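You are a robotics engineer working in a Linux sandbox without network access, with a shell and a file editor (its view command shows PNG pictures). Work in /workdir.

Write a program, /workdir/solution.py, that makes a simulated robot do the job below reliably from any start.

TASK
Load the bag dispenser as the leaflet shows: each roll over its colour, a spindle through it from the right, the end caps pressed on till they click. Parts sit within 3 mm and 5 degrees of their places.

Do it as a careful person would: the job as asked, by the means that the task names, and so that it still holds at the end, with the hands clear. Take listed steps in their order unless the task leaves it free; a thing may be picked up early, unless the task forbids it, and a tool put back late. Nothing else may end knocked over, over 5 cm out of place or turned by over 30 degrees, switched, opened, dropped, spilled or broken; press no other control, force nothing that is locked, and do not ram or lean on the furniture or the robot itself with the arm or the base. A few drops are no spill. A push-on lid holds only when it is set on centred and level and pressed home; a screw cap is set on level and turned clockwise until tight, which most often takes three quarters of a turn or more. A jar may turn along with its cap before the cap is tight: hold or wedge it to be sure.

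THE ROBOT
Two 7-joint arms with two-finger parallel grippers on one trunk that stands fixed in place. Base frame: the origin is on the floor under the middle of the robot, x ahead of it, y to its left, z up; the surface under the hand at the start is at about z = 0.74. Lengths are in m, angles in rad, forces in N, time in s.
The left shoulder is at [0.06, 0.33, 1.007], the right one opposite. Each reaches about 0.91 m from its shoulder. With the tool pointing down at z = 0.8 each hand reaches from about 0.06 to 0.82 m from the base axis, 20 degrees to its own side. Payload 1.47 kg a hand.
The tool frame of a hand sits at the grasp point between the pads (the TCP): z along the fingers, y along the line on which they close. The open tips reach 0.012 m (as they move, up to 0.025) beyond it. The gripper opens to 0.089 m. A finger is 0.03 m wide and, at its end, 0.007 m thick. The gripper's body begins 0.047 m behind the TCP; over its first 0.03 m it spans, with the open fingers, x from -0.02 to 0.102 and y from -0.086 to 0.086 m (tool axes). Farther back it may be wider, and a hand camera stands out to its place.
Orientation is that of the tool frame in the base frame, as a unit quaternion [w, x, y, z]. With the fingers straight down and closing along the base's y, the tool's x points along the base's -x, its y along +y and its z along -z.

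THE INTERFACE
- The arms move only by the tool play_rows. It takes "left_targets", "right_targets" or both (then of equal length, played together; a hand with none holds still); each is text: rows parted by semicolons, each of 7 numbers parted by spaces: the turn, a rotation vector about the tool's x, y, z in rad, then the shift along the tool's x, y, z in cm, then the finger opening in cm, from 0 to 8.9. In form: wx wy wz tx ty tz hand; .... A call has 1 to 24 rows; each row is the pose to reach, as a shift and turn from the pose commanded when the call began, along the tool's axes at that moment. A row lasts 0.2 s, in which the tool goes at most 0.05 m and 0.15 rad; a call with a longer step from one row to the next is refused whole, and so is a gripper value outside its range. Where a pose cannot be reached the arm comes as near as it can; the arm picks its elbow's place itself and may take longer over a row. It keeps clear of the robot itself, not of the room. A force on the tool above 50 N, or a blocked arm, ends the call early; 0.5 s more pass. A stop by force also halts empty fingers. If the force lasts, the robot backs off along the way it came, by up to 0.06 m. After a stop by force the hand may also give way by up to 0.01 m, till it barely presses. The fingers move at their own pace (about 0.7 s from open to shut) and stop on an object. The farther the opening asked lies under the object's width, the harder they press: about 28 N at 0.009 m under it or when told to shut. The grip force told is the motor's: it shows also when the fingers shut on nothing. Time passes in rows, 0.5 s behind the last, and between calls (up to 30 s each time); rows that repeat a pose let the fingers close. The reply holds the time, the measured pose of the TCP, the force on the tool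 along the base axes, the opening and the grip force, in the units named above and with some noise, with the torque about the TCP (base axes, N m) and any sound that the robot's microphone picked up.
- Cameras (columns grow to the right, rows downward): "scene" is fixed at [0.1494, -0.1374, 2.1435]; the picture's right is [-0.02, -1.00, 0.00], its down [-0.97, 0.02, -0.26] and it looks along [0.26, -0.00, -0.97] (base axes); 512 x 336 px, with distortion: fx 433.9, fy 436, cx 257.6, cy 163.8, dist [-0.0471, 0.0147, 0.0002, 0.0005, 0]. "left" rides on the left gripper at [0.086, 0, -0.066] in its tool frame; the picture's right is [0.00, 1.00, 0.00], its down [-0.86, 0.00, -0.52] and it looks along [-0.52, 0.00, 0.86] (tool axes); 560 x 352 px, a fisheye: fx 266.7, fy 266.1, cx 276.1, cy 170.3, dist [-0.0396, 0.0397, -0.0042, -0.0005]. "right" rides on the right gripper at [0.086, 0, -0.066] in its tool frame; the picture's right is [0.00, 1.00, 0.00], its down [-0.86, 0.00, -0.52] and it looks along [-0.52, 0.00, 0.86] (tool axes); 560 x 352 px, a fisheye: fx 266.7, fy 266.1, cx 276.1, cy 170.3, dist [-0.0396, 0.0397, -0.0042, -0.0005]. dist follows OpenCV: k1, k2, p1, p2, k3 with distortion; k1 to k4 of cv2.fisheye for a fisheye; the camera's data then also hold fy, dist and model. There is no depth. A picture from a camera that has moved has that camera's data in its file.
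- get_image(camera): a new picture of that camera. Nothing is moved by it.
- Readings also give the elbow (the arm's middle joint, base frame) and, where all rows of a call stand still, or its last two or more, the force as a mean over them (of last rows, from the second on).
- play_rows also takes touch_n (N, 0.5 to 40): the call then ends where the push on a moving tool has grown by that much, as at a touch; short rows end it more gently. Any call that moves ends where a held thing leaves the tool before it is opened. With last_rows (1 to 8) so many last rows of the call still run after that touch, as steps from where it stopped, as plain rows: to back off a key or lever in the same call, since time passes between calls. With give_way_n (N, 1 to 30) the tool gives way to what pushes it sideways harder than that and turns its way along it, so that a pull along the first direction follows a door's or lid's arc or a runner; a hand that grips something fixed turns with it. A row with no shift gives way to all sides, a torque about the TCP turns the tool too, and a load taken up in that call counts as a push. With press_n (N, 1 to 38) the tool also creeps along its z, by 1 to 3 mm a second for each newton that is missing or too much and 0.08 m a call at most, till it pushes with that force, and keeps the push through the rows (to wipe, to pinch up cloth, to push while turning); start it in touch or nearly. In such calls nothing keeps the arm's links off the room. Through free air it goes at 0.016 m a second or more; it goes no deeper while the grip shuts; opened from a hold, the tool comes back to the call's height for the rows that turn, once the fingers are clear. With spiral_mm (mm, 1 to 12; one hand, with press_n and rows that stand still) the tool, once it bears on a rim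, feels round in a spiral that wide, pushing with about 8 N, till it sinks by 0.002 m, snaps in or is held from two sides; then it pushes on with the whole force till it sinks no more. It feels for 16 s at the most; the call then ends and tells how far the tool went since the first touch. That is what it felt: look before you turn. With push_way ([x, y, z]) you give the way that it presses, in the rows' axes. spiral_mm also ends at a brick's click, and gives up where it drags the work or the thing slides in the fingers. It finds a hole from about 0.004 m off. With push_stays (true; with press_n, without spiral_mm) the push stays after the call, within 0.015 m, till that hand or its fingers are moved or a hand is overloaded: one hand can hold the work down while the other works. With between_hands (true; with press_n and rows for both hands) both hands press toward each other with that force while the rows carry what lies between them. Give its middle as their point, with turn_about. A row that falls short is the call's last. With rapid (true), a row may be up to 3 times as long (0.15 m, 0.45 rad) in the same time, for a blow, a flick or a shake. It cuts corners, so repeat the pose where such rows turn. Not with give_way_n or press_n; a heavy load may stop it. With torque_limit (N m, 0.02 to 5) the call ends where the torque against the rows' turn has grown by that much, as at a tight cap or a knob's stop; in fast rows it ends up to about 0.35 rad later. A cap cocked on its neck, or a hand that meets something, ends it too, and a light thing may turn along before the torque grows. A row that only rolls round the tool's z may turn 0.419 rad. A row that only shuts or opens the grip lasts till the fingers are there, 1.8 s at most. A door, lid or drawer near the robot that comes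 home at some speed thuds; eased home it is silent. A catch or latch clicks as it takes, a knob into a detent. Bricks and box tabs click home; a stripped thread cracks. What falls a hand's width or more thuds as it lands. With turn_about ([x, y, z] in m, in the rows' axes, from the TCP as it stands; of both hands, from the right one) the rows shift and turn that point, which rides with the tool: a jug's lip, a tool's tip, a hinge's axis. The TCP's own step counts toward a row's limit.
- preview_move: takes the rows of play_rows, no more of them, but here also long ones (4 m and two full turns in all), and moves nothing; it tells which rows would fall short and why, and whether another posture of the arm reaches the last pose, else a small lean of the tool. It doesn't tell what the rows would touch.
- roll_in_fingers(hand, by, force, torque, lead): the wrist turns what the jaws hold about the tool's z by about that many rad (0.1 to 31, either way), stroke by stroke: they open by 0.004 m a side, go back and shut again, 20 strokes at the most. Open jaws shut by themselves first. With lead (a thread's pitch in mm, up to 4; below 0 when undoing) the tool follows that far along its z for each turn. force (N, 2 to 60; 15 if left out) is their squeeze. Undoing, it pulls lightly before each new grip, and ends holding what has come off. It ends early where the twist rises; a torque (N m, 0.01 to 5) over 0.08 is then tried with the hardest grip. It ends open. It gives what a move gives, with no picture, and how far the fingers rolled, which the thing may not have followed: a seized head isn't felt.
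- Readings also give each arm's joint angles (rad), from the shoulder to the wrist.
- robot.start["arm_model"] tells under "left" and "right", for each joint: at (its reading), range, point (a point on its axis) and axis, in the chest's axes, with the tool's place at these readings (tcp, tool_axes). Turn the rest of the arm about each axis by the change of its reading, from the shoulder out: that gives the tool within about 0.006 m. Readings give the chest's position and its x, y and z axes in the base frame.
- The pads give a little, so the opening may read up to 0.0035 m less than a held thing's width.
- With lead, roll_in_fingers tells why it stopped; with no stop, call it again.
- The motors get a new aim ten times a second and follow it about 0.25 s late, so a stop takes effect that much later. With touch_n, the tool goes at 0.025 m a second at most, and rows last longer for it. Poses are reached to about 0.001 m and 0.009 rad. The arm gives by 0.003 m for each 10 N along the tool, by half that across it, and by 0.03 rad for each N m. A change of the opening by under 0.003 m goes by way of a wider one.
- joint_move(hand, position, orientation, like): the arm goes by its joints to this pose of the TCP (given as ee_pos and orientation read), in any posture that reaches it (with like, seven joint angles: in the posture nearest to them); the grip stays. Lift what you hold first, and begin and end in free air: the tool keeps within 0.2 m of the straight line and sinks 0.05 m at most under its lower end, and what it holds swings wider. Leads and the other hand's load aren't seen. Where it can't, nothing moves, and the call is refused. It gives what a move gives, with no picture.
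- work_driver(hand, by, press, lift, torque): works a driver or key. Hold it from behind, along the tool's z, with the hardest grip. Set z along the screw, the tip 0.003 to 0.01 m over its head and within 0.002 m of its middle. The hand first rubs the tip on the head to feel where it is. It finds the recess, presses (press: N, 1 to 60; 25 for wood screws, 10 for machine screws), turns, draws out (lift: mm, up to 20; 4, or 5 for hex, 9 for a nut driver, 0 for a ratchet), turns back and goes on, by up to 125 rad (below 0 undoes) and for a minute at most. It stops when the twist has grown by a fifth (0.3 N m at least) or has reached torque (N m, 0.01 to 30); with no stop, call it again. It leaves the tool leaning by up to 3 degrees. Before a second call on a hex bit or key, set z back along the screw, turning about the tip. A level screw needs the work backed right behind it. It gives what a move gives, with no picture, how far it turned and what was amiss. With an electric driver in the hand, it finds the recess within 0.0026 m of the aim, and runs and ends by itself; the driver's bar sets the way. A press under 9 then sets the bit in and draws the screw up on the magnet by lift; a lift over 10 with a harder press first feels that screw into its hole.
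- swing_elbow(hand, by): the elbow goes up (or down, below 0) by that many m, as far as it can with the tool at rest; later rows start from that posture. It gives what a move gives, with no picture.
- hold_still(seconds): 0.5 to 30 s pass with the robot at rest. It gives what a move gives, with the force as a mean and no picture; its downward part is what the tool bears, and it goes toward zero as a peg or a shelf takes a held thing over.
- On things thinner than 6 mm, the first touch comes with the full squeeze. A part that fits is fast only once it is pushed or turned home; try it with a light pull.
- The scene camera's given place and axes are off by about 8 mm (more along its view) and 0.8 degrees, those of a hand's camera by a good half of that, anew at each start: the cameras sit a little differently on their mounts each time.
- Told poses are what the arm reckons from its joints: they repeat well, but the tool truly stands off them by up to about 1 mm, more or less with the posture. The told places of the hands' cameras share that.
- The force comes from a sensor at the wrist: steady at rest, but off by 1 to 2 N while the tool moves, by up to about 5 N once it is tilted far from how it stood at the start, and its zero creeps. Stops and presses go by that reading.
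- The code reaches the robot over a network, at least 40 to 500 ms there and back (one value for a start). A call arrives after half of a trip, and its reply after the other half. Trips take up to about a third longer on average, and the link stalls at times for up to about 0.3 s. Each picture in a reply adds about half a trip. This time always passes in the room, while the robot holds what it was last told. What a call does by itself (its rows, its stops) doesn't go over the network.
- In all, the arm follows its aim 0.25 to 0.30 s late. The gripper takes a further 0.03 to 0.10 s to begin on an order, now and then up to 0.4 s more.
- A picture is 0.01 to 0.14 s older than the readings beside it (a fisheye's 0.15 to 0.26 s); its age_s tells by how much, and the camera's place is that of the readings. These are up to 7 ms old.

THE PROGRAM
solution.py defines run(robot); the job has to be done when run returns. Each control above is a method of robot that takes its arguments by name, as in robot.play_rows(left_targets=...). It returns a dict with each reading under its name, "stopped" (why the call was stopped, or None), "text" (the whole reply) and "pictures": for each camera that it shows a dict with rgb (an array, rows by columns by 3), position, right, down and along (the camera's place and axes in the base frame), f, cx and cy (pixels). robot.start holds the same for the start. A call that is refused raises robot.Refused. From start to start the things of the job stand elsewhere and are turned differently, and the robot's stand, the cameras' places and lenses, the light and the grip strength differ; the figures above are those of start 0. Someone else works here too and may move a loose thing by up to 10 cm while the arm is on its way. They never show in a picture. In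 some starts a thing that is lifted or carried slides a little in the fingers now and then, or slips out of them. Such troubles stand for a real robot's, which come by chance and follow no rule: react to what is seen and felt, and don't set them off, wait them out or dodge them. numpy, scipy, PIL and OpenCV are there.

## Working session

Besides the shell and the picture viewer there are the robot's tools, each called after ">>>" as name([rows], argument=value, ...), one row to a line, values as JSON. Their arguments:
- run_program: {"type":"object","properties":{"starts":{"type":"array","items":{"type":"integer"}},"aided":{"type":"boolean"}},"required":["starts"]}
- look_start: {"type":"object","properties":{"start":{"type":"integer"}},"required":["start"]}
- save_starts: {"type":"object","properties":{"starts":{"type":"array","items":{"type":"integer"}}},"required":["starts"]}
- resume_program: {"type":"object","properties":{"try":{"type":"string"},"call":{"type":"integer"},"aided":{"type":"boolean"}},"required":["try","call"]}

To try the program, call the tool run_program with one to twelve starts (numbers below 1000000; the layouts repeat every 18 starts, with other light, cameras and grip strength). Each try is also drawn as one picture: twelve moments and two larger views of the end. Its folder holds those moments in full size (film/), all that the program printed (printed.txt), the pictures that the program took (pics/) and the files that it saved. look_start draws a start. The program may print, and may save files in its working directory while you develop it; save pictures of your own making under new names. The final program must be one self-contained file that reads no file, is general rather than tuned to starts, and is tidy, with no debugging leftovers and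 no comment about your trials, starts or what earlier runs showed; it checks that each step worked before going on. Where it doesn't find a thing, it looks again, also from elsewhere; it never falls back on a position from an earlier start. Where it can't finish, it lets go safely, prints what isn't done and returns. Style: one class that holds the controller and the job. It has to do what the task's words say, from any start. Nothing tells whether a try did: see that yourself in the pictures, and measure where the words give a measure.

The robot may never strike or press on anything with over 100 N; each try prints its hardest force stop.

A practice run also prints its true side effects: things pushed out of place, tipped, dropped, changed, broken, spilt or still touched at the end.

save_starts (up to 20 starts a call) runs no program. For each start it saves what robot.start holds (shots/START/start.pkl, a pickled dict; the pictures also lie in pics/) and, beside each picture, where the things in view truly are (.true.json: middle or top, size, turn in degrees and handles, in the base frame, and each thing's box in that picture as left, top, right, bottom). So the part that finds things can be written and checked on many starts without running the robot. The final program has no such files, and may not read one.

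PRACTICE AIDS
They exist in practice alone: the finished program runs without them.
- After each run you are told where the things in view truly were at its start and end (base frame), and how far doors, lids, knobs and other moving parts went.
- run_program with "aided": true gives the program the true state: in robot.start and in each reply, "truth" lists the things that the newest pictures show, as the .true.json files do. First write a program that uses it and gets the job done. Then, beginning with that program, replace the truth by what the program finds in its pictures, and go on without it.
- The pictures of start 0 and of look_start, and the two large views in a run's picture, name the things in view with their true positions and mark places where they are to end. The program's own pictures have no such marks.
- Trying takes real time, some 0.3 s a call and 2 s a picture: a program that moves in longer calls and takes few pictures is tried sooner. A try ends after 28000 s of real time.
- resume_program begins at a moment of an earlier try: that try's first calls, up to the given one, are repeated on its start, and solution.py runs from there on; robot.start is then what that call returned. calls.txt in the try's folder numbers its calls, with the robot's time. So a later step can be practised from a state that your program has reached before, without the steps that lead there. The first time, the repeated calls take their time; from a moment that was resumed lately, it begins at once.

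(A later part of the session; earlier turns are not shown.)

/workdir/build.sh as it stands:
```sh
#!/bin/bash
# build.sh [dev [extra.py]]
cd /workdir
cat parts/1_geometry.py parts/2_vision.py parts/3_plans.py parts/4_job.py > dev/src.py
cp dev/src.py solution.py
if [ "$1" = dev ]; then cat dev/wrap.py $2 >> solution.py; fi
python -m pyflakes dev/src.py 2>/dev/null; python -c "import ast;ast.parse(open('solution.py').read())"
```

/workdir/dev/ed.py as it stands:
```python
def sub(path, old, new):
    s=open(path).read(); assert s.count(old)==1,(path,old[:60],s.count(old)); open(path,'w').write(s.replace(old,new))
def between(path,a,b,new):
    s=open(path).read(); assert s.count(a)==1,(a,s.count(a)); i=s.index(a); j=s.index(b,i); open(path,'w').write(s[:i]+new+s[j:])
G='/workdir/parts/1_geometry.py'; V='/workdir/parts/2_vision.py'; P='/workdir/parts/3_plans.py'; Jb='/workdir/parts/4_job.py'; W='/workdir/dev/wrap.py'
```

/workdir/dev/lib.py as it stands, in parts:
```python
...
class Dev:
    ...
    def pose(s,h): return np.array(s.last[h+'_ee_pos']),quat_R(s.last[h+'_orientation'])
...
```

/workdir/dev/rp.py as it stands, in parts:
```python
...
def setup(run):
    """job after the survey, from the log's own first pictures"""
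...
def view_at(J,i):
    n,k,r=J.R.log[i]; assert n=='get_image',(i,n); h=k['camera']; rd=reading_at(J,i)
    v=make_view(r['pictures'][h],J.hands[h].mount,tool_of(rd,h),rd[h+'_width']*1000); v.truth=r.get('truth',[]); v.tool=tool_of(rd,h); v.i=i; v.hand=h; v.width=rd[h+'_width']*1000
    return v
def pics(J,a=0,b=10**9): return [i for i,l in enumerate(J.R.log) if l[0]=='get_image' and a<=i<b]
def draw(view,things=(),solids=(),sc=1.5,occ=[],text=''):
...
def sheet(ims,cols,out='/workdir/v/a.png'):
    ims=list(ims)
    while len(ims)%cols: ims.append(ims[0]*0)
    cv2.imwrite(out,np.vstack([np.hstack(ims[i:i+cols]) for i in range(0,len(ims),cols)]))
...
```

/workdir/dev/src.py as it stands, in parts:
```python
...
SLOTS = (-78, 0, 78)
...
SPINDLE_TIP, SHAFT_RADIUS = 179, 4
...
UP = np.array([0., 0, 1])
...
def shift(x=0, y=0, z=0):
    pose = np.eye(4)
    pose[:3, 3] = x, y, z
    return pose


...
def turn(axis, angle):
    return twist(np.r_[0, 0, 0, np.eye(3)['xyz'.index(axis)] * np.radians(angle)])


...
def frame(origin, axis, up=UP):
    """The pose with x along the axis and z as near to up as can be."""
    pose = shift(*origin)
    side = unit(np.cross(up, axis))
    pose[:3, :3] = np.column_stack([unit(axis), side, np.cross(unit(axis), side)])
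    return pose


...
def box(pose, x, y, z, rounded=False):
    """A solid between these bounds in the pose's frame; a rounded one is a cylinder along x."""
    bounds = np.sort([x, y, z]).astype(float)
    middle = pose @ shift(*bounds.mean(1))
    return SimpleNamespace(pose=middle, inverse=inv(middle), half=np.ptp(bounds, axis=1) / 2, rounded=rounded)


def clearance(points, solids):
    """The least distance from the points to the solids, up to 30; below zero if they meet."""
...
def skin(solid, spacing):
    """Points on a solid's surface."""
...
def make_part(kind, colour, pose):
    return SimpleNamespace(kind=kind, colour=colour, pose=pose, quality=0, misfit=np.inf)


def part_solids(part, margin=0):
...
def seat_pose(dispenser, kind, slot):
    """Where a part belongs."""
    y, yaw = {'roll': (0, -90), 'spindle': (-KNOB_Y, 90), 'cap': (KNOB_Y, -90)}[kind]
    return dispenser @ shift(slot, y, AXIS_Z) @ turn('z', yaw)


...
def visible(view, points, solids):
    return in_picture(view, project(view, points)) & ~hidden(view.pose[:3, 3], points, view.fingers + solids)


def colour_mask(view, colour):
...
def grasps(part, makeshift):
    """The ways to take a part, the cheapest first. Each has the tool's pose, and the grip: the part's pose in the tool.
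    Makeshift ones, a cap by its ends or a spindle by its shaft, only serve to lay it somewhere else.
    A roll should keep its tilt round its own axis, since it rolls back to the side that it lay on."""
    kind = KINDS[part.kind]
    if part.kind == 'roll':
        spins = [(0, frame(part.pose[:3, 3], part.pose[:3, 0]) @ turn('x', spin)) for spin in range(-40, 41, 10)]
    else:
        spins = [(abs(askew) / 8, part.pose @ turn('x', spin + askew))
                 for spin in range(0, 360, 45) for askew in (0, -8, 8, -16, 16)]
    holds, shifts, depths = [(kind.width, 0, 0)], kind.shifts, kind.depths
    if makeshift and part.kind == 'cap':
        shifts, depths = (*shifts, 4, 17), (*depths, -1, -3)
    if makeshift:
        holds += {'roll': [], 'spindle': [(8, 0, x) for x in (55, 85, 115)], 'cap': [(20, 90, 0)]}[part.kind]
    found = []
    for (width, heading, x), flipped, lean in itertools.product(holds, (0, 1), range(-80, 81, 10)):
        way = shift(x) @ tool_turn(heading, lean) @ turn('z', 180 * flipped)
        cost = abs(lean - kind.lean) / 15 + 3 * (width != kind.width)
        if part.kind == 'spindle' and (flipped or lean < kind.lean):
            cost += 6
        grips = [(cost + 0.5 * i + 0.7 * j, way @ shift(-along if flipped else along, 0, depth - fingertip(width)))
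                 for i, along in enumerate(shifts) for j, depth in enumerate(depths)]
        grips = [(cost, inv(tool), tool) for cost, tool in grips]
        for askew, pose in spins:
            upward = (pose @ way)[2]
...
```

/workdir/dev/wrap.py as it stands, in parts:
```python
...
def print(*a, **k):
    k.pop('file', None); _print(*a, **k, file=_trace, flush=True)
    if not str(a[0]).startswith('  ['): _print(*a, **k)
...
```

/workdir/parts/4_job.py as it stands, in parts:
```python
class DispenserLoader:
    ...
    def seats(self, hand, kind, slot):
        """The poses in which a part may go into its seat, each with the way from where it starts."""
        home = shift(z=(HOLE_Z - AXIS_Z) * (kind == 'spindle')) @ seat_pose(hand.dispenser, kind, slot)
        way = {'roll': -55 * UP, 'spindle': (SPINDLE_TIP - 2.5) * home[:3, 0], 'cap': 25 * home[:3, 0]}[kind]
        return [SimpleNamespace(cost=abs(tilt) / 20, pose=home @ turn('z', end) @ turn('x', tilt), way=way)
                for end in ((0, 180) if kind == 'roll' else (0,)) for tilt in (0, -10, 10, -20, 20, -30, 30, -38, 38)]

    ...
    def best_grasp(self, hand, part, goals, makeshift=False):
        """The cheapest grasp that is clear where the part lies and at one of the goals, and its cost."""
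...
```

View /workdir/v/a.png

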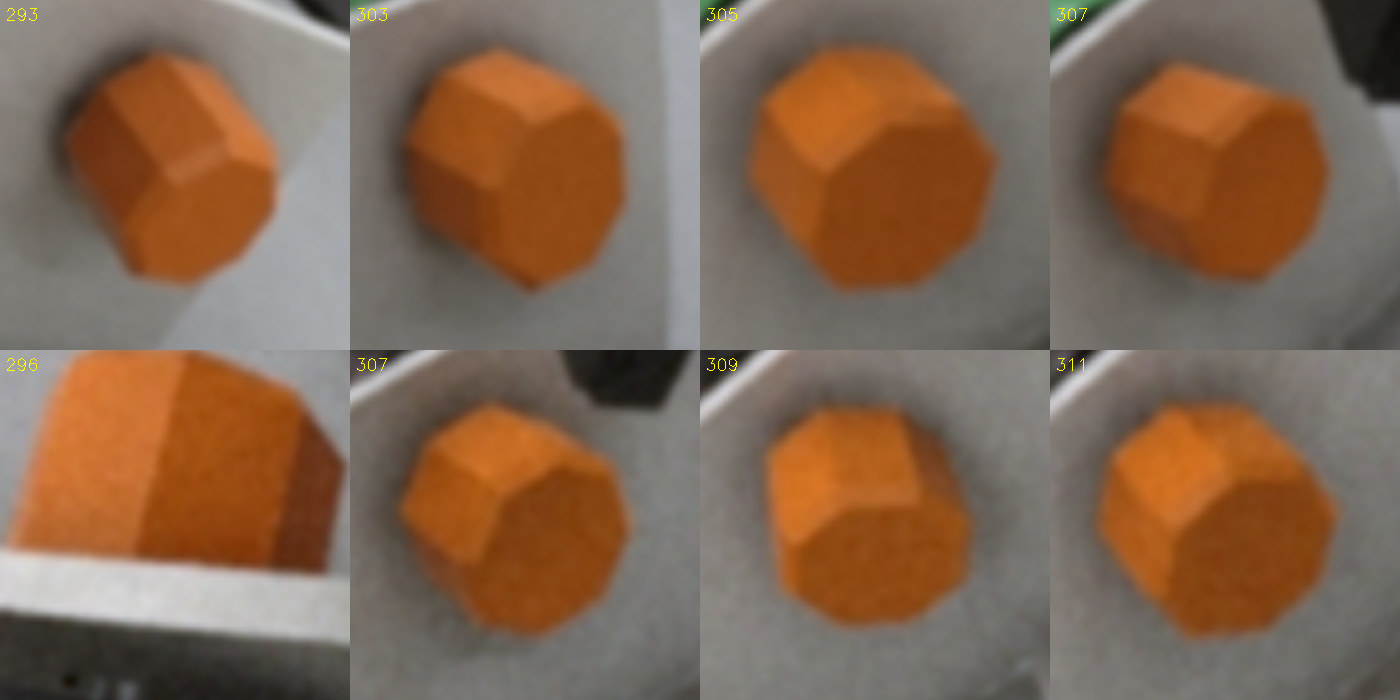

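>>> run_program(starts=[58,64,65,66,67,68], aided=true)

```text
start 58: the program ran to its end; ended at 802 s after 396 calls; force stops 0; side effects: none; picture: runs/019_start58/film.png
truly, at the start (base frame, m): green bag roll middle [0.699, 0.094, 0.769], turned -23.0 degrees; spindle middle [0.43, -0.439, 0.761], turned -8.0 degrees; black bag roll middle [0.555, 0.154, 0.769], turned -23.0 degrees; spindle middle [0.489, -0.447, 0.761], turned -8.0 degrees; blue bag roll middle [0.627, 0.124, 0.769], turned -23.0 degrees; spindle middle [0.547, -0.455, 0.761], turned 172.0 degrees; end cap middle [0.56, -0.017, 0.753], turned 99.0 degrees; end cap middle [0.668, -0.06, 0.753], turned 92.0 degrees; end cap middle [0.715, -0.011, 0.753], turned 121.0 degrees; spindle rest middle [0.489, -0.44, 0.752], turned -98.0 degrees; roll board middle [0.627, 0.124, 0.744], turned -113.0 degrees
truly, at the end (base frame, m): green bag roll middle [0.533, -0.176, 0.797], turned -180.0 degrees; spindle middle [0.689, -0.18, 0.797], turned 0.0 degrees; black bag roll middle [0.61, -0.176, 0.797], turned -180.0 degrees; spindle middle [0.61, -0.18, 0.797], turned -180.0 degrees; blue bag roll middle [0.687, -0.176, 0.797], turned 1.0 degrees; spindle middle [0.532, -0.18, 0.797], turned 0.0 degrees; end cap middle [0.532, -0.086, 0.797], turned 178.0 degrees; end cap middle [0.61, -0.086, 0.797], turned 0.0 degrees; end cap middle [0.689, -0.086, 0.797], turned 0.0 degrees; yellow cloth middle [0.422, 0.586, 0.757], its own corners [[0.341, 0.613, 0.741], [0.358, 0.533, 0.741], [0.539, 0.538, 0.741], [0.394, 0.66, 0.769]], 28% lying open; spindle rest middle [0.485, -0.439, 0.752], turned -99.0 degrees; pink cloth middle [0.592, 0.588, 0.759], its own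 corners [[0.525, 0.647, 0.741], [0.584, 0.601, 0.741], [0.613, 0.47, 0.741], [0.552, 0.645, 0.753]], 22% lying open; squeegee strip middle [0.575, -0.615, 0.747], turned -2.0 degrees; hair comb middle [0.575, -0.66, 0.754], turned 2.0 degrees; front castor middle [0.702, -0.609, 0.747], turned 3.0 degrees; front castor middle [0.7, -0.657, 0.747], turned -5.0 degrees
plan {'roll': [0, 0.4155021553257756], 'spindle': [0, 0.5157269825220867], 'cap': [2, 0.157478336766455]}
dropping roll at [648.8  17.5 880.4] call 42
Trying again: the roll slipped out of the left hand.
dropping spindle at [ 531.6 -519.4  860.6] call 166
Trying again: the spindle slipped out of the right hand.
dropping cap at [743.8   3.1 832.1] call 345
Trying again: the cap slipped out of the left hand.
The dispenser is loaded.
calls 397 pictures 107 cpu 88

start 64: the program ran to its end; ended at 799 s after 399 calls; force stops 0; side effects: none; picture: runs/019_start64/film.png
truly, at the start (base frame, m): green bag roll middle [0.599, 0.206, 0.769], turned 27.0 degrees; spindle middle [0.565, -0.329, 0.761], turned -19.0 degrees; black bag roll middle [0.46, 0.136, 0.769], turned 27.0 degrees; spindle middle [0.622, -0.348, 0.761], turned -19.0 degrees; blue bag roll middle [0.529, 0.171, 0.769], turned 27.0 degrees; spindle middle [0.678, -0.367, 0.761], turned 162.0 degrees; end cap middle [0.419, -0.068, 0.753], turned 118.0 degrees; end cap middle [0.539, 0.034, 0.753], turned 91.0 degrees; end cap middle [0.618, 0.014, 0.753], turned 81.0 degrees; roll board middle [0.529, 0.171, 0.744], turned -63.0 degrees
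truly, at the end (base frame, m): green bag roll middle [0.533, -0.126, 0.797], turned 0.0 degrees; spindle middle [0.532, -0.13, 0.797], turned 180.0 degrees; black bag roll middle [0.61, -0.125, 0.797], turned 0.0 degrees; spindle middle [0.689, -0.13, 0.797], turned 0.0 degrees; blue bag roll middle [0.688, -0.125, 0.797], turned -179.0 degrees; spindle middle [0.61, -0.13, 0.797], turned 0.0 degrees; end cap middle [0.689, -0.036, 0.797], turned 180.0 degrees; end cap middle [0.532, -0.036, 0.797], turned 179.0 degrees; end cap middle [0.611, -0.036, 0.797], turned -3.0 degrees; yellow cloth middle [0.422, 0.636, 0.757], its own corners [[0.341, 0.663, 0.741], [0.358, 0.583, 0.741], [0.539, 0.588, 0.741], [0.394, 0.71, 0.769]], 28% lying open; squeegee strip middle [0.575, -0.565, 0.747], turned -2.0 degrees; hair comb middle [0.575, -0.61, 0.754], turned 2.0 degrees; pink cloth middle [0.592, 0.638, 0.759], its own corners [[0.525, 0.697, 0.741], [0.584, 0.651, 0.741], [0.613, 0.52, 0.741], [0.551, 0.695, 0.753]], 22% lying open; spindle rest middle [0.623, -0.341, 0.752], turned -109.0 degrees; front castor middle [0.702, -0.559, 0.747], turned 3.0 degrees; sole plate middle [0.615, -0.726, 0.747], turned -180.0 degrees
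plan {'roll': [1, 0.26053169953726674], 'spindle': [1, 0.3436022640033466], 'cap': [1, 0.3686259270071589]}
dropping roll at [460.2 135.3 880.4] call 75
Trying again: the roll slipped out of the left hand.
dropping spindle at [ 642.9 -461.8  860.2] call 197
Trying again: the spindle slipped out of the right hand.
dropping cap at [620.   24.  840.1] call 322
Trying again: the cap slipped out of the left hand.
The dispenser is loaded.
calls 400 pictures 108 cpu 76

start 65: the program ran to its end; ended at 780 s after 438 calls; force stops 0; side effects: none; picture: runs/019_start65/film.png
truly, at the start (base frame, m): green bag roll middle [0.603, 0.204, 0.769], turned -2.0 degrees; spindle middle [0.431, -0.369, 0.761], turned 13.0 degrees; black bag roll middle [0.447, 0.21, 0.769], turned -2.0 degrees; spindle middle [0.49, -0.355, 0.761], turned 13.0 degrees; blue bag roll middle [0.525, 0.207, 0.769], turned -2.0 degrees; spindle middle [0.547, -0.342, 0.761], turned -167.0 degrees; end cap middle [0.491, 0.018, 0.753], turned 94.0 degrees; end cap middle [0.538, 0.072, 0.753], turned 114.0 degrees; end cap middle [0.696, -0.071, 0.753], turned 57.0 degrees; roll board middle [0.525, 0.207, 0.744], turned -92.0 degrees; spindle rest middle [0.488, -0.348, 0.752], turned -77.0 degrees
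truly, at the end (base frame, m): green bag roll middle [0.484, -0.126, 0.797], turned -180.0 degrees; spindle middle [0.482, -0.131, 0.797], turned 0.0 degrees; black bag roll middle [0.56, -0.126, 0.797], turned 0.0 degrees; spindle middle [0.638, -0.131, 0.797], turned 180.0 degrees; blue bag roll middle [0.639, -0.125, 0.797], turned -179.0 degrees; spindle middle [0.56, -0.131, 0.797], turned 180.0 degrees; end cap middle [0.639, -0.036, 0.797], turned 180.0 degrees; end cap middle [0.482, -0.036, 0.797], turned 178.0 degrees; end cap middle [0.56, -0.036, 0.797], turned 180.0 degrees; yellow cloth middle [0.372, 0.635, 0.757], its own corners [[0.292, 0.663, 0.741], [0.308, 0.583, 0.741], [0.49, 0.588, 0.741], [0.344, 0.71, 0.769]], 28% lying open; squeegee strip middle [0.525, -0.565, 0.747], turned -2.0 degrees; hair comb middle [0.525, -0.61, 0.754], turned 2.0 degrees; pink cloth middle [0.542, 0.638, 0.759], its own corners [[0.475, 0.697, 0.741], [0.534, 0.651, 0.741], [0.563, 0.519, 0.741], [0.502, 0.695, 0.753]], 22% lying open; spindle rest middle [0.487, -0.348, 0.752], turned -78.0 degrees; front castor middle [0.652, -0.559, 0.747], turned 3.0 degrees; front castor middle [0.65, -0.607, 0.747], turned -5.0 degrees
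plan {'roll': [2, 0.48035483807612567], 'spindle': [1, 0.3220653649564692], 'cap': [1, 0.928856020929225]}
dropping roll at [551.5  62.1 880.1] call 107
Trying again: the roll slipped out of the left hand.
Trying again: the roll is no longer where it was.
dropping spindle at [ 567.  -439.4  831.7] call 203
Trying again: the spindle slipped out of the right hand.
dropping cap at [560.9   0.3 815.7] call 319
Trying again: the cap slipped out of the left hand.
The dispenser is loaded.
calls 439 pictures 117 cpu 87

start 66: the program ran to its end; ended at 965 s after 443 calls; force stops 0; side effects: none; picture: runs/019_start66/film.png
truly, at the start (base frame, m): green bag roll middle [0.771, 0.128, 0.769], turned -7.0 degrees; spindle middle [0.432, -0.372, 0.761], turned 1.0 degrees; black bag roll middle [0.616, 0.147, 0.769], turned -7.0 degrees; spindle middle [0.492, -0.371, 0.761], turned 1.0 degrees; blue bag roll middle [0.694, 0.137, 0.769], turned -7.0 degrees; spindle middle [0.551, -0.37, 0.761], turned -179.0 degrees; end cap middle [0.612, 0.023, 0.753], turned 93.0 degrees; end cap middle [0.526, -0.065, 0.753], turned 95.0 degrees; end cap middle [0.66, -0.028, 0.753], turned 70.0 degrees; spindle rest middle [0.491, -0.364, 0.752], turned -89.0 degrees
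truly, at the end (base frame, m): green bag roll middle [0.533, -0.176, 0.797], turned 0.0 degrees; spindle middle [0.688, -0.181, 0.797], turned 0.0 degrees; black bag roll middle [0.61, -0.176, 0.797], turned -180.0 degrees; spindle middle [0.609, -0.181, 0.797], turned -180.0 degrees; blue bag roll middle [0.689, -0.176, 0.797], turned 1.0 degrees; spindle middle [0.531, -0.181, 0.797], turned 0.0 degrees; end cap middle [0.609, -0.086, 0.797], turned 0.0 degrees; end cap middle [0.531, -0.086, 0.797], turned 0.0 degrees; end cap middle [0.688, -0.086, 0.797], turned 180.0 degrees; yellow cloth middle [0.422, 0.585, 0.757], its own corners [[0.342, 0.613, 0.741], [0.358, 0.533, 0.741], [0.54, 0.538, 0.741], [0.394, 0.66, 0.769]], 28% lying open; spindle rest middle [0.49, -0.363, 0.752], turned -90.0 degrees; pink cloth middle [0.592, 0.588, 0.759], its own corners [[0.525, 0.647, 0.741], [0.584, 0.601, 0.741], [0.613, 0.469, 0.741], [0.552, 0.645, 0.753]], 22% lying open; squeegee strip middle [0.575, -0.615, 0.747], turned -2.0 degrees; hair comb middle [0.575, -0.66, 0.754], turned 2.0 degrees; front castor middle [0.702, -0.609, 0.747], turned 3.0 degrees; front castor middle [0.7, -0.657, 0.747], turned -5.0 degrees
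plan {'roll': [2, 0.7373598054030116], 'spindle': [1, 0.8172359335959964], 'cap': [0, 0.26224123888427897]}
dropping roll at [ 577.9 -114.2  879.5] call 108
Trying again: the roll slipped out of the left hand.
dropping spindle at [ 610.7 -457.3  836.6] call 202
Trying again: the spindle slipped out of the right hand.
dropping cap at [525.9 -55.3 806.4] call 293
Trying again: the cap slipped out of the left hand.
The dispenser is loaded.
calls 444 pictures 109 cpu 85

start 67: the program ran to its end; ended at 2229 s after 908 calls; force stops 0; side effects: none; picture: runs/019_start67/film.png
truly, at the start (base frame, m): green bag roll middle [0.716, 0.157, 0.769], turned 21.0 degrees; spindle middle [0.586, -0.492, 0.761], turned 3.0 degrees; black bag roll middle [0.57, 0.101, 0.769], turned 21.0 degrees; spindle middle [0.646, -0.489, 0.761], turned 3.0 degrees; blue bag roll middle [0.643, 0.129, 0.769], turned 21.0 degrees; spindle middle [0.705, -0.486, 0.761], turned -177.0 degrees; end cap middle [0.417, -0.093, 0.753], turned 59.0 degrees; end cap middle [0.588, -0.01, 0.753], turned 92.0 degrees; end cap middle [0.547, -0.074, 0.753], turned 124.0 degrees; roll board middle [0.643, 0.129, 0.744], turned -69.0 degrees
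truly, at the end (base frame, m): green bag roll middle [0.819, -0.032, 0.764], turned -83.0 degrees; spindle middle [0.611, -0.181, 0.797], turned 0.0 degrees; black bag roll middle [0.61, -0.175, 0.797], turned -180.0 degrees; spindle middle [0.639, -0.489, 0.761], turned 6.0 degrees; blue bag roll middle [0.689, -0.176, 0.797], turned 1.0 degrees; spindle middle [0.688, -0.181, 0.797], turned 180.0 degrees; end cap middle [0.417, -0.093, 0.753], turned 59.0 degrees; end cap middle [0.611, -0.086, 0.797], turned 0.0 degrees; end cap middle [0.688, -0.086, 0.797], turned 180.0 degrees; yellow cloth middle [0.422, 0.585, 0.757], its own corners [[0.342, 0.613, 0.741], [0.358, 0.533, 0.741], [0.54, 0.538, 0.741], [0.394, 0.66, 0.769]], 28% lying open; pink cloth middle [0.592, 0.588, 0.759], its own corners [[0.525, 0.647, 0.741], [0.584, 0.601, 0.741], [0.613, 0.469, 0.741], [0.552, 0.645, 0.753]], 22% lying open; squeegee strip middle [0.575, -0.615, 0.747], turned -2.0 degrees; hair comb middle [0.575, -0.66, 0.754], turned 2.0 degrees; spindle rest middle [0.639, -0.481, 0.752], turned -85.0 degrees; front castor middle [0.702, -0.609, 0.747], turned 3.0 degrees; front castor middle [0.7, -0.657, 0.747], turned -5.0 degrees
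plan {'roll': [2, 0.4445279666395132], 'spindle': [1, 0.8768869504557818], 'cap': [0, 0.2292251799745769]}
dropping roll at [653.9  72.3 880. ] call 107
Trying again: the roll slipped out of the left hand.
No roll was found that can be taken.
No roll was found that can be taken.
dropping spindle at [ 688.2 -457.3  837.2] call 685
Trying again: the spindle slipped out of the right hand.
Trying again: the fingers met something on the way down to the spindle.
Trying again: the fingers met something on the way down to the spindle.
Trying again: the fingers met something on the way down to the spindle.
dropping cap at [584.5   3.1 806.5] call 832
Trying again: the cap slipped out of the left hand.
Not done, or not seen in its place: front roll, front spindle, front cap.
calls 909 pictures 354 cpu 301

start 68: the program ran to its end; ended at 854 s after 416 calls; force stops 0; side effects: none; picture: runs/019_start68/film.png
truly, at the start (base frame, m): green bag roll middle [0.678, 0.146, 0.769], turned -4.0 degrees; spindle middle [0.458, -0.383, 0.761], turned 39.0 degrees; black bag roll middle [0.522, 0.156, 0.769], turned -4.0 degrees; spindle middle [0.505, -0.345, 0.761], turned 39.0 degrees; blue bag roll middle [0.6, 0.151, 0.769], turned -4.0 degrees; spindle middle [0.55, -0.307, 0.761], turned -141.0 degrees; end cap middle [0.493, 0.018, 0.753], turned 54.0 degrees; end cap middle [0.426, -0.057, 0.753], turned 89.0 degrees; end cap middle [0.651, 0.013, 0.753], turned 103.0 degrees; roll board middle [0.6, 0.151, 0.744], turned -94.0 degrees; spindle rest middle [0.499, -0.339, 0.752], turned -51.0 degrees
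truly, at the end (base frame, m): green bag roll middle [0.483, -0.126, 0.797], turned 180.0 degrees; spindle middle [0.483, -0.13, 0.797], turned 180.0 degrees; black bag roll middle [0.562, -0.126, 0.797], turned -180.0 degrees; spindle middle [0.56, -0.13, 0.797], turned 0.0 degrees; blue bag roll middle [0.639, -0.125, 0.797], turned 180.0 degrees; spindle middle [0.639, -0.13, 0.797], turned 180.0 degrees; end cap middle [0.483, -0.036, 0.797], turned 179.0 degrees; end cap middle [0.639, -0.036, 0.797], turned 1.0 degrees; end cap middle [0.561, -0.036, 0.797], turned 179.0 degrees; yellow cloth middle [0.372, 0.636, 0.757], its own corners [[0.291, 0.663, 0.741], [0.308, 0.583, 0.741], [0.489, 0.588, 0.741], [0.344, 0.71, 0.769]], 28% lying open; squeegee strip middle [0.525, -0.565, 0.747], turned -2.0 degrees; hair comb middle [0.525, -0.61, 0.754], turned 2.0 degrees; pink cloth middle [0.542, 0.638, 0.759], its own corners [[0.475, 0.697, 0.741], [0.534, 0.651, 0.741], [0.563, 0.52, 0.741], [0.501, 0.695, 0.753]], 22% lying open; spindle rest middle [0.5, -0.339, 0.752], turned -51.0 degrees; front castor middle [0.652, -0.559, 0.747], turned 3.0 degrees; front castor middle [0.65, -0.607, 0.747], turned -5.0 degrees
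plan {'roll': [1, 0.22780298881947372], 'spindle': [1, 0.7148946790201491], 'cap': [0, 0.3728328875944885]}
dropping roll at [521.2 158.9 845.3] call 75
Trying again: the roll slipped out of the left hand.
dropping spindle at [ 561.5 -409.1  859.4] call 195
Trying again: the spindle slipped out of the right hand.
dropping cap at [496.7  25.  840. ] call 284
Trying again: the cap slipped out of the left hand.
The dispenser is loaded.
calls 417 pictures 116 cpu 75
```

```bash
cd /workdir/dev && grep -n "" ../runs/019_start67/trace.txt | sed -n 22,48p | cut -c1-170; grep -n "met something" -B4 ../runs/019_start67/trace.txt | cut -c1-200 | head -24; cat > t38.py <<'EOF'
from rp import *
J=setup('019_start67')
I=pics(J,108,400)
S=[]
for i in I:
    v=view_at(J,i); m=colour_mask(v,'green'); 
    if visible(v,np.array([[819,-32,764.]]),J.fixtures)[0]: S.append((norm(v.pose[:3,3]-(819,-32,764)),i))
S=[i for _,i in sorted(S)]; print(S)
sheet([draw(v:=view_at(J,i),[],[J.fixtures[-1]],sc=1,occ=J.fixtures) for i in (S[::max(1,len(S)//6)] or I)[:6]],3)
EOF
python t38.py
```

```text
22:  [61-95] load ['roll', 0]  (5.7s)
23:  [97-101] inspect ['roll', 'green'] [712.7 157.1 768.8] axis [-35.6  93.5   0.9] q 0.99 | err [-3.3  0.1 -0.2] yaw -0.2 tilt 90 (1.1s)
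24:  [101-101] best_grasp ['left', 'roll'] cost 0.7 grip [15.   0.   7.4] axis [-100.    0.    0.] z [  -0.3    0.8 -100. ] y [-93.5 -35.6   0. ] (0.1s)
25:  [101-106] take ['left', 'roll']  (0.1s)
26:dropping roll at [653.9  72.3 880. ] call 107
27:Trying again: the roll slipped out of the left hand.
28:  [111-115] inspect ['roll', 'green'] [817.7 -33.5 762.5] axis [99.3 11.5 -0.9] q 0.97 | err [-1.3 -1.5 -1.5] yaw -0.4 tilt 90 (2.0s)
29:  [115-115] best_grasp ['left', 'roll']  (0.3s)
30:  [115-115] best_grasp ['right', 'roll']  (0.4s)
31:  [117-117] best_grasp ['left', 'roll']  (0.3s)
32:  [117-117] best_grasp ['right', 'roll']  (0.4s)
33:  [117-121] inspect ['roll', 'green'] [816.8 -33.1 763.3] axis [99.4 11.2 -0.9] q 0.99 | err [-2.2 -1.1 -0.7] yaw -0.6 tilt 90 (1.2s)
34:  [121-121] best_grasp ['left', 'roll']  (0.3s)
35:  [121-121] best_grasp ['right', 'roll']  (0.4s)
36:  [123-123] best_grasp ['left', 'roll']  (0.3s)
37:  [123-123] best_grasp ['right', 'roll']  (0.4s)
38:  [123-127] inspect ['roll', 'green'] [816.7 -32.7 764.1] axis [99.3 11.7 -1.1] q 0.99 | err [-2.3 -0.7  0.1] yaw -0.3 tilt 90 (1.1s)
39:  [127-127] best_grasp ['left', 'roll']  (0.3s)
40:  [127-127] best_grasp ['right', 'roll']  (0.4s)
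41:  [129-129] best_grasp ['left', 'roll']  (0.3s)
42:  [129-129] best_grasp ['right', 'roll']  (0.4s)
43:  [131-136] inspect ['roll', 'green'] [817.  -33.3 763.7] axis [99.4 11.2 -1.1] q 0.98 | err [-2.  -1.3 -0.3] yaw -0.6 tilt 90 (2.0s)
44:  [136-136] best_grasp ['left', 'roll']  (0.3s)
45:  [136-136] best_grasp ['right', 'roll']  (0.4s)
46:  [138-138] best_grasp ['left', 'roll']  (0.3s)
47:  [138-138] best_grasp ['right', 'roll']  (0.4s)
48:  [138-142] inspect ['roll', 'green'] [816.7 -33.3 763.2] axis [99.4 11.2 -0.9] q 1.00 | err [-2.3 -1.3 -0.8] yaw -0.6 tilt 90 (1.3s)
331-dropping spindle at [ 688.2 -457.3  837.2] call 685
332-Trying again: the spindle slipped out of the right hand.
333-  [689-695] inspect ['spindle', 'orange'] [ 675.6 -437.4  758.8] axis [-1.2 99.7 -7.8] q 0.84 | err [ 2.6 -0.2  0.2] yaw -5.3 tilt 95 (3.3s)
334-  [695-695] best_grasp ['right', 'spindle'] cost 0.7 grip [-10.   0.  17.] axis [-94.    0.   34.2] z [ -0.5  26.7 -96.4] y [-100.    -1.1    0.2] (0.1s)
335:  [695-700] take ['right', 'spindle', ''] !! the fingers met something on the way down to the spindle
336:Trying again: the fingers met something on the way down to the spindle.
337-  [702-708] inspect ['spindle', 'orange'] [ 673.1 -437.1  758.5] axis [-0.  99.7 -7.8] q 0.84 | err [ 3.1  0.2 -0.1] yaw -5.0 tilt 95 (3.1s)
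338-  [708-708] best_grasp ['right', 'spindle'] cost 6.4 grip [-10.   0.  20.] axis [-94.    0.   34.2] z [ -5.7  26.7 -96.2] y [-99.8   0.5   6. ] (0.2s)
339:  [708-715] take ['right', 'spindle', ''] !! the fingers met something on the way down to the spindle
340:Trying again: the fingers met something on the way down to the spindle.
341-  [717-723] inspect ['spindle', 'orange'] [ 670.  -436.7  758.6] axis [ 1.8 99.7 -7.8] q 0.85 | err [ 2.5  0.5 -0.1] yaw -5.0 tilt 95 (3.3s)
342-  [723-723] best_grasp ['right', 'spindle'] cost 6.9 grip [10.  0. 17.] axis [98.5  0.  17.4] z [ -4.1   9.7 -99.4] y [99.9 -2.1 -4.3] (0.3s)
343:  [723-728] take ['right', 'spindle', ''] !! the fingers met something on the way down to the spindle
344:Trying again: the fingers met something on the way down to the spindle.
[351, 206, 349, 335, 190, 147, 292, 126, 204, 313, 145, 311, 168, 166, 290, 188, 124, 333, 184, 329, 307, 162, 156, 286, 139, 120, 301, 135, 200, 272, 305, 345, 160, 270, 260, 182, 327, 198, 141, 343, 118, 284, 264, 112, 278, 257, 132, 176, 153, 321, 298, 214, 296, 359, 266, 151, 280, 114, 216, 361, 323, 178, 276, 110, 202, 347, 196, 341, 130, 170, 309, 164, 255, 315, 317, 262, 143, 274, 174, 319, 282, 180, 325, 116, 294, 268, 357, 212, 239, 229, 385, 371, 393, 249, 247, 391]
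```

View /workdir/v/a.png

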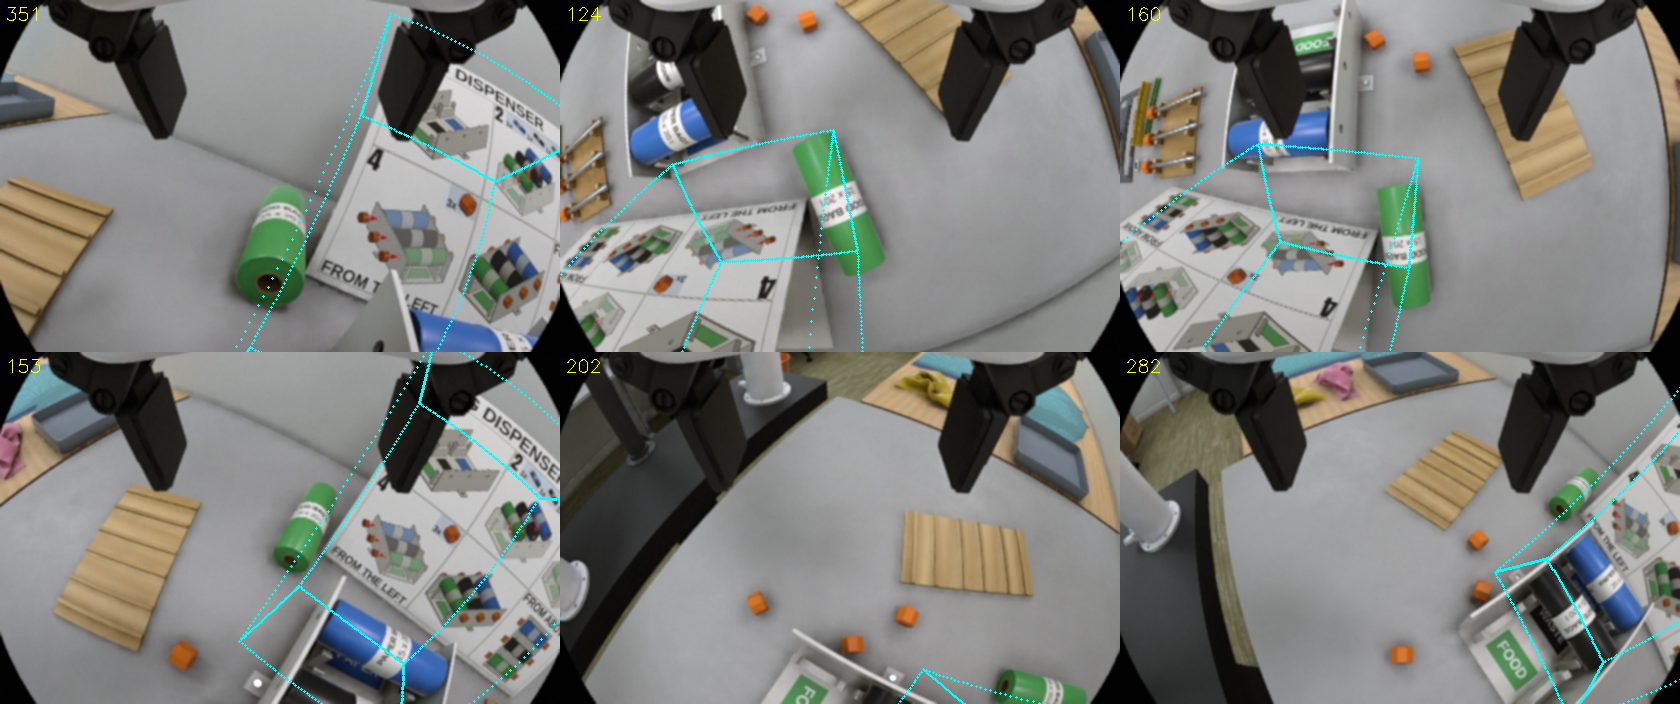

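```bash
cd /workdir/dev && cat > e34.py <<'EOF'
from ed import *
between(P,'''    holds, shifts, depths = [(kind.width, 0, 0)], kind.shifts, kind.depths''','''    found = []''','''    holds, shifts, depths = [(kind.width, 0, 0)], kind.shifts, kind.depths
    if makeshift and part.kind == 'roll':
        shifts += (-45, 45, -58, 58)
    elif makeshift and part.kind == 'spindle':
        holds += [(2 * SHAFT_RADIUS, 0, x) for x in (55, 85, 115)]
    elif makeshift:
        holds, shifts, depths = holds + [(20, 90, 0)], shifts + (4, 17), depths + (-1, -3)
''')
sub(P,'''    Makeshift ones, a cap by its ends or a spindle by its shaft, only serve to lay it somewhere else.
''','''    Makeshift ones, such as a roll by its end or a spindle by its shaft, only serve to lay it somewhere else.
''')
EOF
python e34.py; cd ..; ./build.sh; cd dev; cat > t39.py <<'EOF'
from rp import *
from multiprocessing import Pool
J=setup('019_start67'); h=J.hands['left']
for s in SLOTS[1:]: J.seated['roll',s]=make_part('roll','blue',seat_pose(J.dispenser,'roll',s))
places=[SimpleNamespace(cost=0,pose=J.dispenser@shift(-130,190,23.5)@turn('z',-90+e)@turn('x',t),way=-50*UP) for e in(0,180) for t in(0,-20,20)]
face=J.fixtures[-1]; real=box(face.pose,(-face.half[0]+6,face.half[0]),(-face.half[1]+18,face.half[1]-18),(-face.half[2],face.half[2]))
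def plan(pose):
    part=make_part('roll','green',pose); J.loose=[part]
    for hand in J.hands.values():
        g,c=J.best_grasp(hand,part,J.seats(hand,'roll',-78))
        if c<14: return 'direct'
    for hand in J.hands.values():
        g,c=J.best_grasp(hand,part,places,makeshift=True)
        if g: return 'relay %.0f'%g.grip[0,3]
    return 'NONE'
def one(seed):
    rng=np.random.default_rng(seed)
    while True:
        pose=shift(rng.uniform(450,720),rng.uniform(-120,200),763.5)@turn('z',90+rng.normal()*30)
        solids=J.fixtures[:-1]+[real]
        hit=lambda p:clearance(skin(part_solids(make_part('roll',0,p))[0],10),solids)<0
        if not hit(pose): break
    d=rng.choice([-1,1]); L=rng.uniform(0,250); k=0
    while k<L and not hit(pose@shift(0,2*d,0)) and pose[0,3]>330: pose=pose@shift(0,2*d,0); k+=2
    return pose[:2,3],np.degrees(np.arctan2(pose[1,0],pose[0,0])),k<L,plan(pose)
if __name__=='__main__':
    print(plan(frame((817,-33,763.5),np.array([99.3,11.5,0]))))
    with Pool(2) as P: R=P.map(one,range(120))
    print(len(R),sum(r[2] for r in R),'stopped;',sum(r[3]=='direct' for r in R),'direct')
    for r in R:
        if r[3]!='direct': print(r[0].round(),round(r[1]),r[2],r[3])
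EOF
time python t39.py
```

```text
relay -58
120 18 stopped; 117 direct
[922. 125.] 90 False NONE
[927. 288.] 122 False relay -45
[803. -44.] 47 True relay -45
real	0m13.732s
user	0m23.367s
sys	0m0.255s
```

```bash
cd /workdir && ./build.sh dev dev/inject.py && echo built
```

```text
built
```

>>> run_program(starts=[67,69,70,71], aided=true)

```text
start 67: the program ran to its end; ended at 4445 s after 2215 calls; force stops 0; side effects: none; picture: runs/020_start67/film.png
truly, at the start (base frame, m): green bag roll middle [0.716, 0.157, 0.769], turned 21.0 degrees; spindle middle [0.586, -0.492, 0.761], turned 3.0 degrees; black bag roll middle [0.57, 0.101, 0.769], turned 21.0 degrees; spindle middle [0.646, -0.489, 0.761], turned 3.0 degrees; blue bag roll middle [0.643, 0.129, 0.769], turned 21.0 degrees; spindle middle [0.705, -0.486, 0.761], turned -177.0 degrees; end cap middle [0.417, -0.093, 0.753], turned 59.0 degrees; end cap middle [0.588, -0.01, 0.753], turned 92.0 degrees; end cap middle [0.547, -0.074, 0.753], turned 124.0 degrees; roll board middle [0.643, 0.129, 0.744], turned -69.0 degrees
truly, at the end (base frame, m): green bag roll middle [0.99, 0.104, 0.764], turned 167.0 degrees; spindle middle [0.609, -0.181, 0.797], turned 180.0 degrees; black bag roll middle [0.61, -0.175, 0.797], turned 180.0 degrees; spindle middle [0.373, -0.508, 0.749], turned -3.0 degrees; blue bag roll middle [0.688, -0.175, 0.797], turned 0.0 degrees; spindle middle [0.688, -0.181, 0.797], turned -180.0 degrees; end cap middle [0.61, -0.086, 0.797], turned 180.0 degrees; end cap middle [0.588, -0.01, 0.753], turned 92.0 degrees; end cap middle [0.547, -0.074, 0.753], turned 124.0 degrees; yellow cloth middle [0.422, 0.585, 0.757], its own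 corners [[0.342, 0.613, 0.741], [0.358, 0.533, 0.741], [0.54, 0.538, 0.741], [0.394, 0.66, 0.769]], 28% lying open; pink cloth middle [0.592, 0.588, 0.759], its own corners [[0.525, 0.647, 0.741], [0.584, 0.601, 0.741], [0.613, 0.469, 0.741], [0.552, 0.645, 0.753]], 22% lying open; squeegee strip middle [0.575, -0.615, 0.747], turned -2.0 degrees; hair comb middle [0.575, -0.66, 0.754], turned 2.0 degrees; spindle rest middle [0.645, -0.481, 0.752], turned -86.0 degrees; front castor middle [0.702, -0.609, 0.747], turned 3.0 degrees; front castor middle [0.7, -0.657, 0.747], turned -5.0 degrees
plan {'roll': [2, 0.4445279666395132], 'spindle': [1, 0.8768869504557818], 'cap': [0, 0.2292251799745769]}
Trying again: the roll slipped out of the left hand.
No roll was found that can be taken.
No roll was found that can be taken.
dropping spindle at [ 688.8 -457.8  838.3] call 634
Trying again: the spindle slipped out of the right hand.
Trying again: the fingers met something on the way down to the spindle.
Trying again: the fingers met something on the way down to the spindle.
Trying again: the fingers met something on the way down to the spindle.
Trying again: the fingers met something on the way down to the spindle.
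Trying again: the fingers met something on the way down to the spindle.
Trying again: the fingers met something on the way down to the spindle.
Trying again: the fingers met something on the way down to the spindle.
Trying again: the fingers met something on the way down to the spindle.
Trying again: the spindle does not go through.
Trying again: the spindle does not go through.
Trying again: the spindle does not go through.
Trying again: the spindle does not go through.
Trying again: the spindle does not go through.
Trying again: the spindle does not go through.
Trying again: the spindle does not go through.
Trying again: the spindle does not go through.
Trying again: the spindle does not go through.
Trying again: the spindle does not go through.
dropping cap at [418.5 -83.8 839.4] call 2175
Trying again: the cap slipped out of the left hand.
Not done, or not seen in its place: front roll, front spindle, back spindle, front cap, back cap.
calls 2216 pictures 724 cpu 352

start 69: the program ran to its end; ended at 687 s after 384 calls; force stops 0; side effects: none; picture: runs/020_start69/film.png
truly, at the start (base frame, m): green bag roll middle [0.742, 0.214, 0.769], turned 0.0 degrees; spindle middle [0.57, -0.362, 0.761], turned 21.0 degrees; black bag roll middle [0.586, 0.213, 0.769], turned 0.0 degrees; spindle middle [0.626, -0.341, 0.761], turned 21.0 degrees; blue bag roll middle [0.664, 0.214, 0.769], turned 0.0 degrees; spindle middle [0.681, -0.32, 0.761], turned -159.0 degrees; end cap middle [0.512, 0.038, 0.753], turned 108.0 degrees; end cap middle [0.565, 0.067, 0.753], turned 114.0 degrees; end cap middle [0.781, -0.022, 0.753], turned 62.0 degrees; roll board middle [0.664, 0.214, 0.744], turned -90.0 degrees
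truly, at the end (base frame, m): green bag roll middle [0.533, -0.075, 0.797], turned -180.0 degrees; spindle middle [0.533, -0.081, 0.797], turned 0.0 degrees; black bag roll middle [0.61, -0.076, 0.797], turned 0.0 degrees; spindle middle [0.611, -0.081, 0.797], turned 0.0 degrees; blue bag roll middle [0.688, -0.076, 0.797], turned -180.0 degrees; spindle middle [0.689, -0.081, 0.797], turned 0.0 degrees; end cap middle [0.533, 0.014, 0.797], turned 180.0 degrees; end cap middle [0.611, 0.014, 0.797], turned -180.0 degrees; end cap middle [0.689, 0.014, 0.797], turned 0.0 degrees; yellow cloth middle [0.422, 0.685, 0.757], its own corners [[0.342, 0.713, 0.741], [0.358, 0.633, 0.741], [0.54, 0.638, 0.741], [0.394, 0.76, 0.769]], 28% lying open; hair comb middle [0.575, -0.56, 0.754], turned 2.0 degrees; squeegee strip middle [0.575, -0.515, 0.747], turned -2.0 degrees; pink cloth middle [0.592, 0.688, 0.759], its own corners [[0.525, 0.747, 0.741], [0.584, 0.701, 0.741], [0.613, 0.569, 0.741], [0.552, 0.745, 0.753]], 22% lying open; sole plate middle [0.615, -0.676, 0.747], turned -180.0 degrees; spindle rest middle [0.624, -0.333, 0.752], turned -69.0 degrees; front castor middle [0.702, -0.509, 0.747], turned 3.0 degrees
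plan {'roll': [1, 0.6715655562121424], 'spindle': [0, 0.31505052833610137], 'cap': [2, 0.3091130739304575]}
dropping roll at [600.4  25.  879.5] call 75
Trying again: the roll slipped out of the left hand.
dropping spindle at [ 606.6 -453.7  859.8] call 167
Trying again: the spindle slipped out of the right hand.
dropping cap at [743.   -4.9 879.8] call 336
Trying again: the cap slipped out of the left hand.
The dispenser is loaded.
calls 385 pictures 105 cpu 60

start 70: the program ran to its end; ended at 720 s after 394 calls; force stops 0; side effects: none; picture: runs/020_start70/film.png
truly, at the start (base frame, m): green bag roll middle [0.66, 0.144, 0.769], turned -11.0 degrees; spindle middle [0.412, -0.374, 0.761], turned 27.0 degrees; black bag roll middle [0.507, 0.174, 0.769], turned -11.0 degrees; spindle middle [0.466, -0.347, 0.761], turned 27.0 degrees; blue bag roll middle [0.584, 0.159, 0.769], turned -11.0 degrees; spindle middle [0.518, -0.32, 0.761], turned -153.0 degrees; end cap middle [0.4, -0.037, 0.753], turned 67.0 degrees; end cap middle [0.475, 0.041, 0.753], turned 121.0 degrees; end cap middle [0.665, 0.002, 0.753], turned 87.0 degrees; spindle rest middle [0.462, -0.34, 0.752], turned -63.0 degrees; roll board middle [0.584, 0.159, 0.744], turned -101.0 degrees; dispenser leaflet middle [0.796, -0.16, 0.873], turned -91.0 degrees
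truly, at the end (base frame, m): green bag roll middle [0.484, -0.126, 0.797], turned -180.0 degrees; spindle middle [0.482, -0.131, 0.797], turned 180.0 degrees; black bag roll middle [0.561, -0.126, 0.797], turned 0.0 degrees; spindle middle [0.639, -0.131, 0.797], turned 0.0 degrees; blue bag roll middle [0.638, -0.126, 0.797], turned -179.0 degrees; spindle middle [0.56, -0.131, 0.797], turned 0.0 degrees; end cap middle [0.56, -0.036, 0.797], turned 0.0 degrees; end cap middle [0.482, -0.036, 0.797], turned 180.0 degrees; end cap middle [0.639, -0.036, 0.797], turned 0.0 degrees; yellow cloth middle [0.372, 0.635, 0.757], its own corners [[0.292, 0.663, 0.741], [0.308, 0.583, 0.741], [0.49, 0.588, 0.741], [0.344, 0.71, 0.769]], 28% lying open; squeegee strip middle [0.525, -0.565, 0.747], turned -2.0 degrees; hair comb middle [0.525, -0.61, 0.754], turned 2.0 degrees; spindle rest middle [0.461, -0.341, 0.752], turned -63.0 degrees; pink cloth middle [0.542, 0.638, 0.759], its own corners [[0.475, 0.697, 0.741], [0.534, 0.651, 0.741], [0.563, 0.519, 0.741], [0.502, 0.695, 0.753]], 22% lying open; front castor middle [0.652, -0.559, 0.747], turned 3.0 degrees; front castor middle [0.65, -0.607, 0.747], turned -5.0 degrees
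plan {'roll': [2, 0.2518269248136221], 'spindle': [1, 0.18600477012241368], 'cap': [1, 0.6776259174977914]}
dropping roll at [662.8 144.8 879.8] call 106
Trying again: the roll slipped out of the left hand.
dropping spindle at [ 560.6 -408.1  802.6] call 192
Trying again: the spindle slipped out of the right hand.
dropping cap at [562.5   0.8 859.9] call 307
Trying again: the cap slipped out of the left hand.
The dispenser is loaded.
calls 395 pictures 108 cpu 57

start 71: the program ran to its end; ended at 833 s after 399 calls; force stops 0; side effects: none; picture: runs/020_start71/film.png
truly, at the start (base frame, m): green bag roll middle [0.652, 0.258, 0.769], turned 21.0 degrees; spindle middle [0.385, -0.322, 0.761], turned 0.0 degrees; black bag roll middle [0.507, 0.201, 0.769], turned 21.0 degrees; spindle middle [0.445, -0.322, 0.761], turned 0.0 degrees; blue bag roll middle [0.58, 0.229, 0.769], turned 21.0 degrees; spindle middle [0.504, -0.323, 0.761], turned 180.0 degrees; end cap middle [0.404, -0.031, 0.753], turned 127.0 degrees; end cap middle [0.593, 0.034, 0.753], turned 122.0 degrees; end cap middle [0.509, 0.089, 0.753], turned 62.0 degrees; spindle rest middle [0.445, -0.315, 0.752], turned -90.0 degrees; dispenser leaflet middle [0.794, -0.133, 0.873], turned -88.0 degrees; roll board middle [0.58, 0.229, 0.744], turned -69.0 degrees
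truly, at the end (base frame, m): green bag roll middle [0.483, -0.076, 0.797], turned 0.0 degrees; spindle middle [0.639, -0.08, 0.797], turned 0.0 degrees; black bag roll middle [0.561, -0.076, 0.797], turned 0.0 degrees; spindle middle [0.561, -0.08, 0.797], turned 0.0 degrees; blue bag roll middle [0.638, -0.076, 0.797], turned -179.0 degrees; spindle middle [0.483, -0.08, 0.797], turned 0.0 degrees; end cap middle [0.639, 0.014, 0.797], turned 1.0 degrees; end cap middle [0.561, 0.014, 0.797], turned 1.0 degrees; end cap middle [0.483, 0.014, 0.797], turned 0.0 degrees; hair comb middle [0.525, -0.56, 0.754], turned 2.0 degrees; squeegee strip middle [0.525, -0.515, 0.747], turned -2.0 degrees; yellow cloth middle [0.372, 0.686, 0.757], its own corners [[0.291, 0.713, 0.741], [0.308, 0.633, 0.741], [0.489, 0.638, 0.741], [0.344, 0.76, 0.769]], 28% lying open; spindle rest middle [0.44, -0.313, 0.752], turned -92.0 degrees; pink cloth middle [0.542, 0.688, 0.759], its own corners [[0.475, 0.747, 0.741], [0.534, 0.701, 0.741], [0.563, 0.57, 0.741], [0.501, 0.745, 0.753]], 22% lying open; sole plate middle [0.565, -0.676, 0.747], turned -180.0 degrees; front castor middle [0.652, -0.509, 0.747], turned 3.0 degrees
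plan {'roll': [1, 0.6415314140657481], 'spindle': [0, 0.5471106557813539], 'cap': [0, 0.5473077075872237]}
Trying again: the roll slipped out of the left hand.
dropping roll at [616.6  37.4 880.6] call 53
Trying again: the roll slipped out of the left hand.
dropping spindle at [ 490.9 -388.5  860.1] call 172
Trying again: the spindle slipped out of the right hand.
dropping cap at [497.2  72.1 840.4] call 286
Trying again: the cap slipped out of the left hand.
The dispenser is loaded.
calls 400 pictures 112 cpu 59
```

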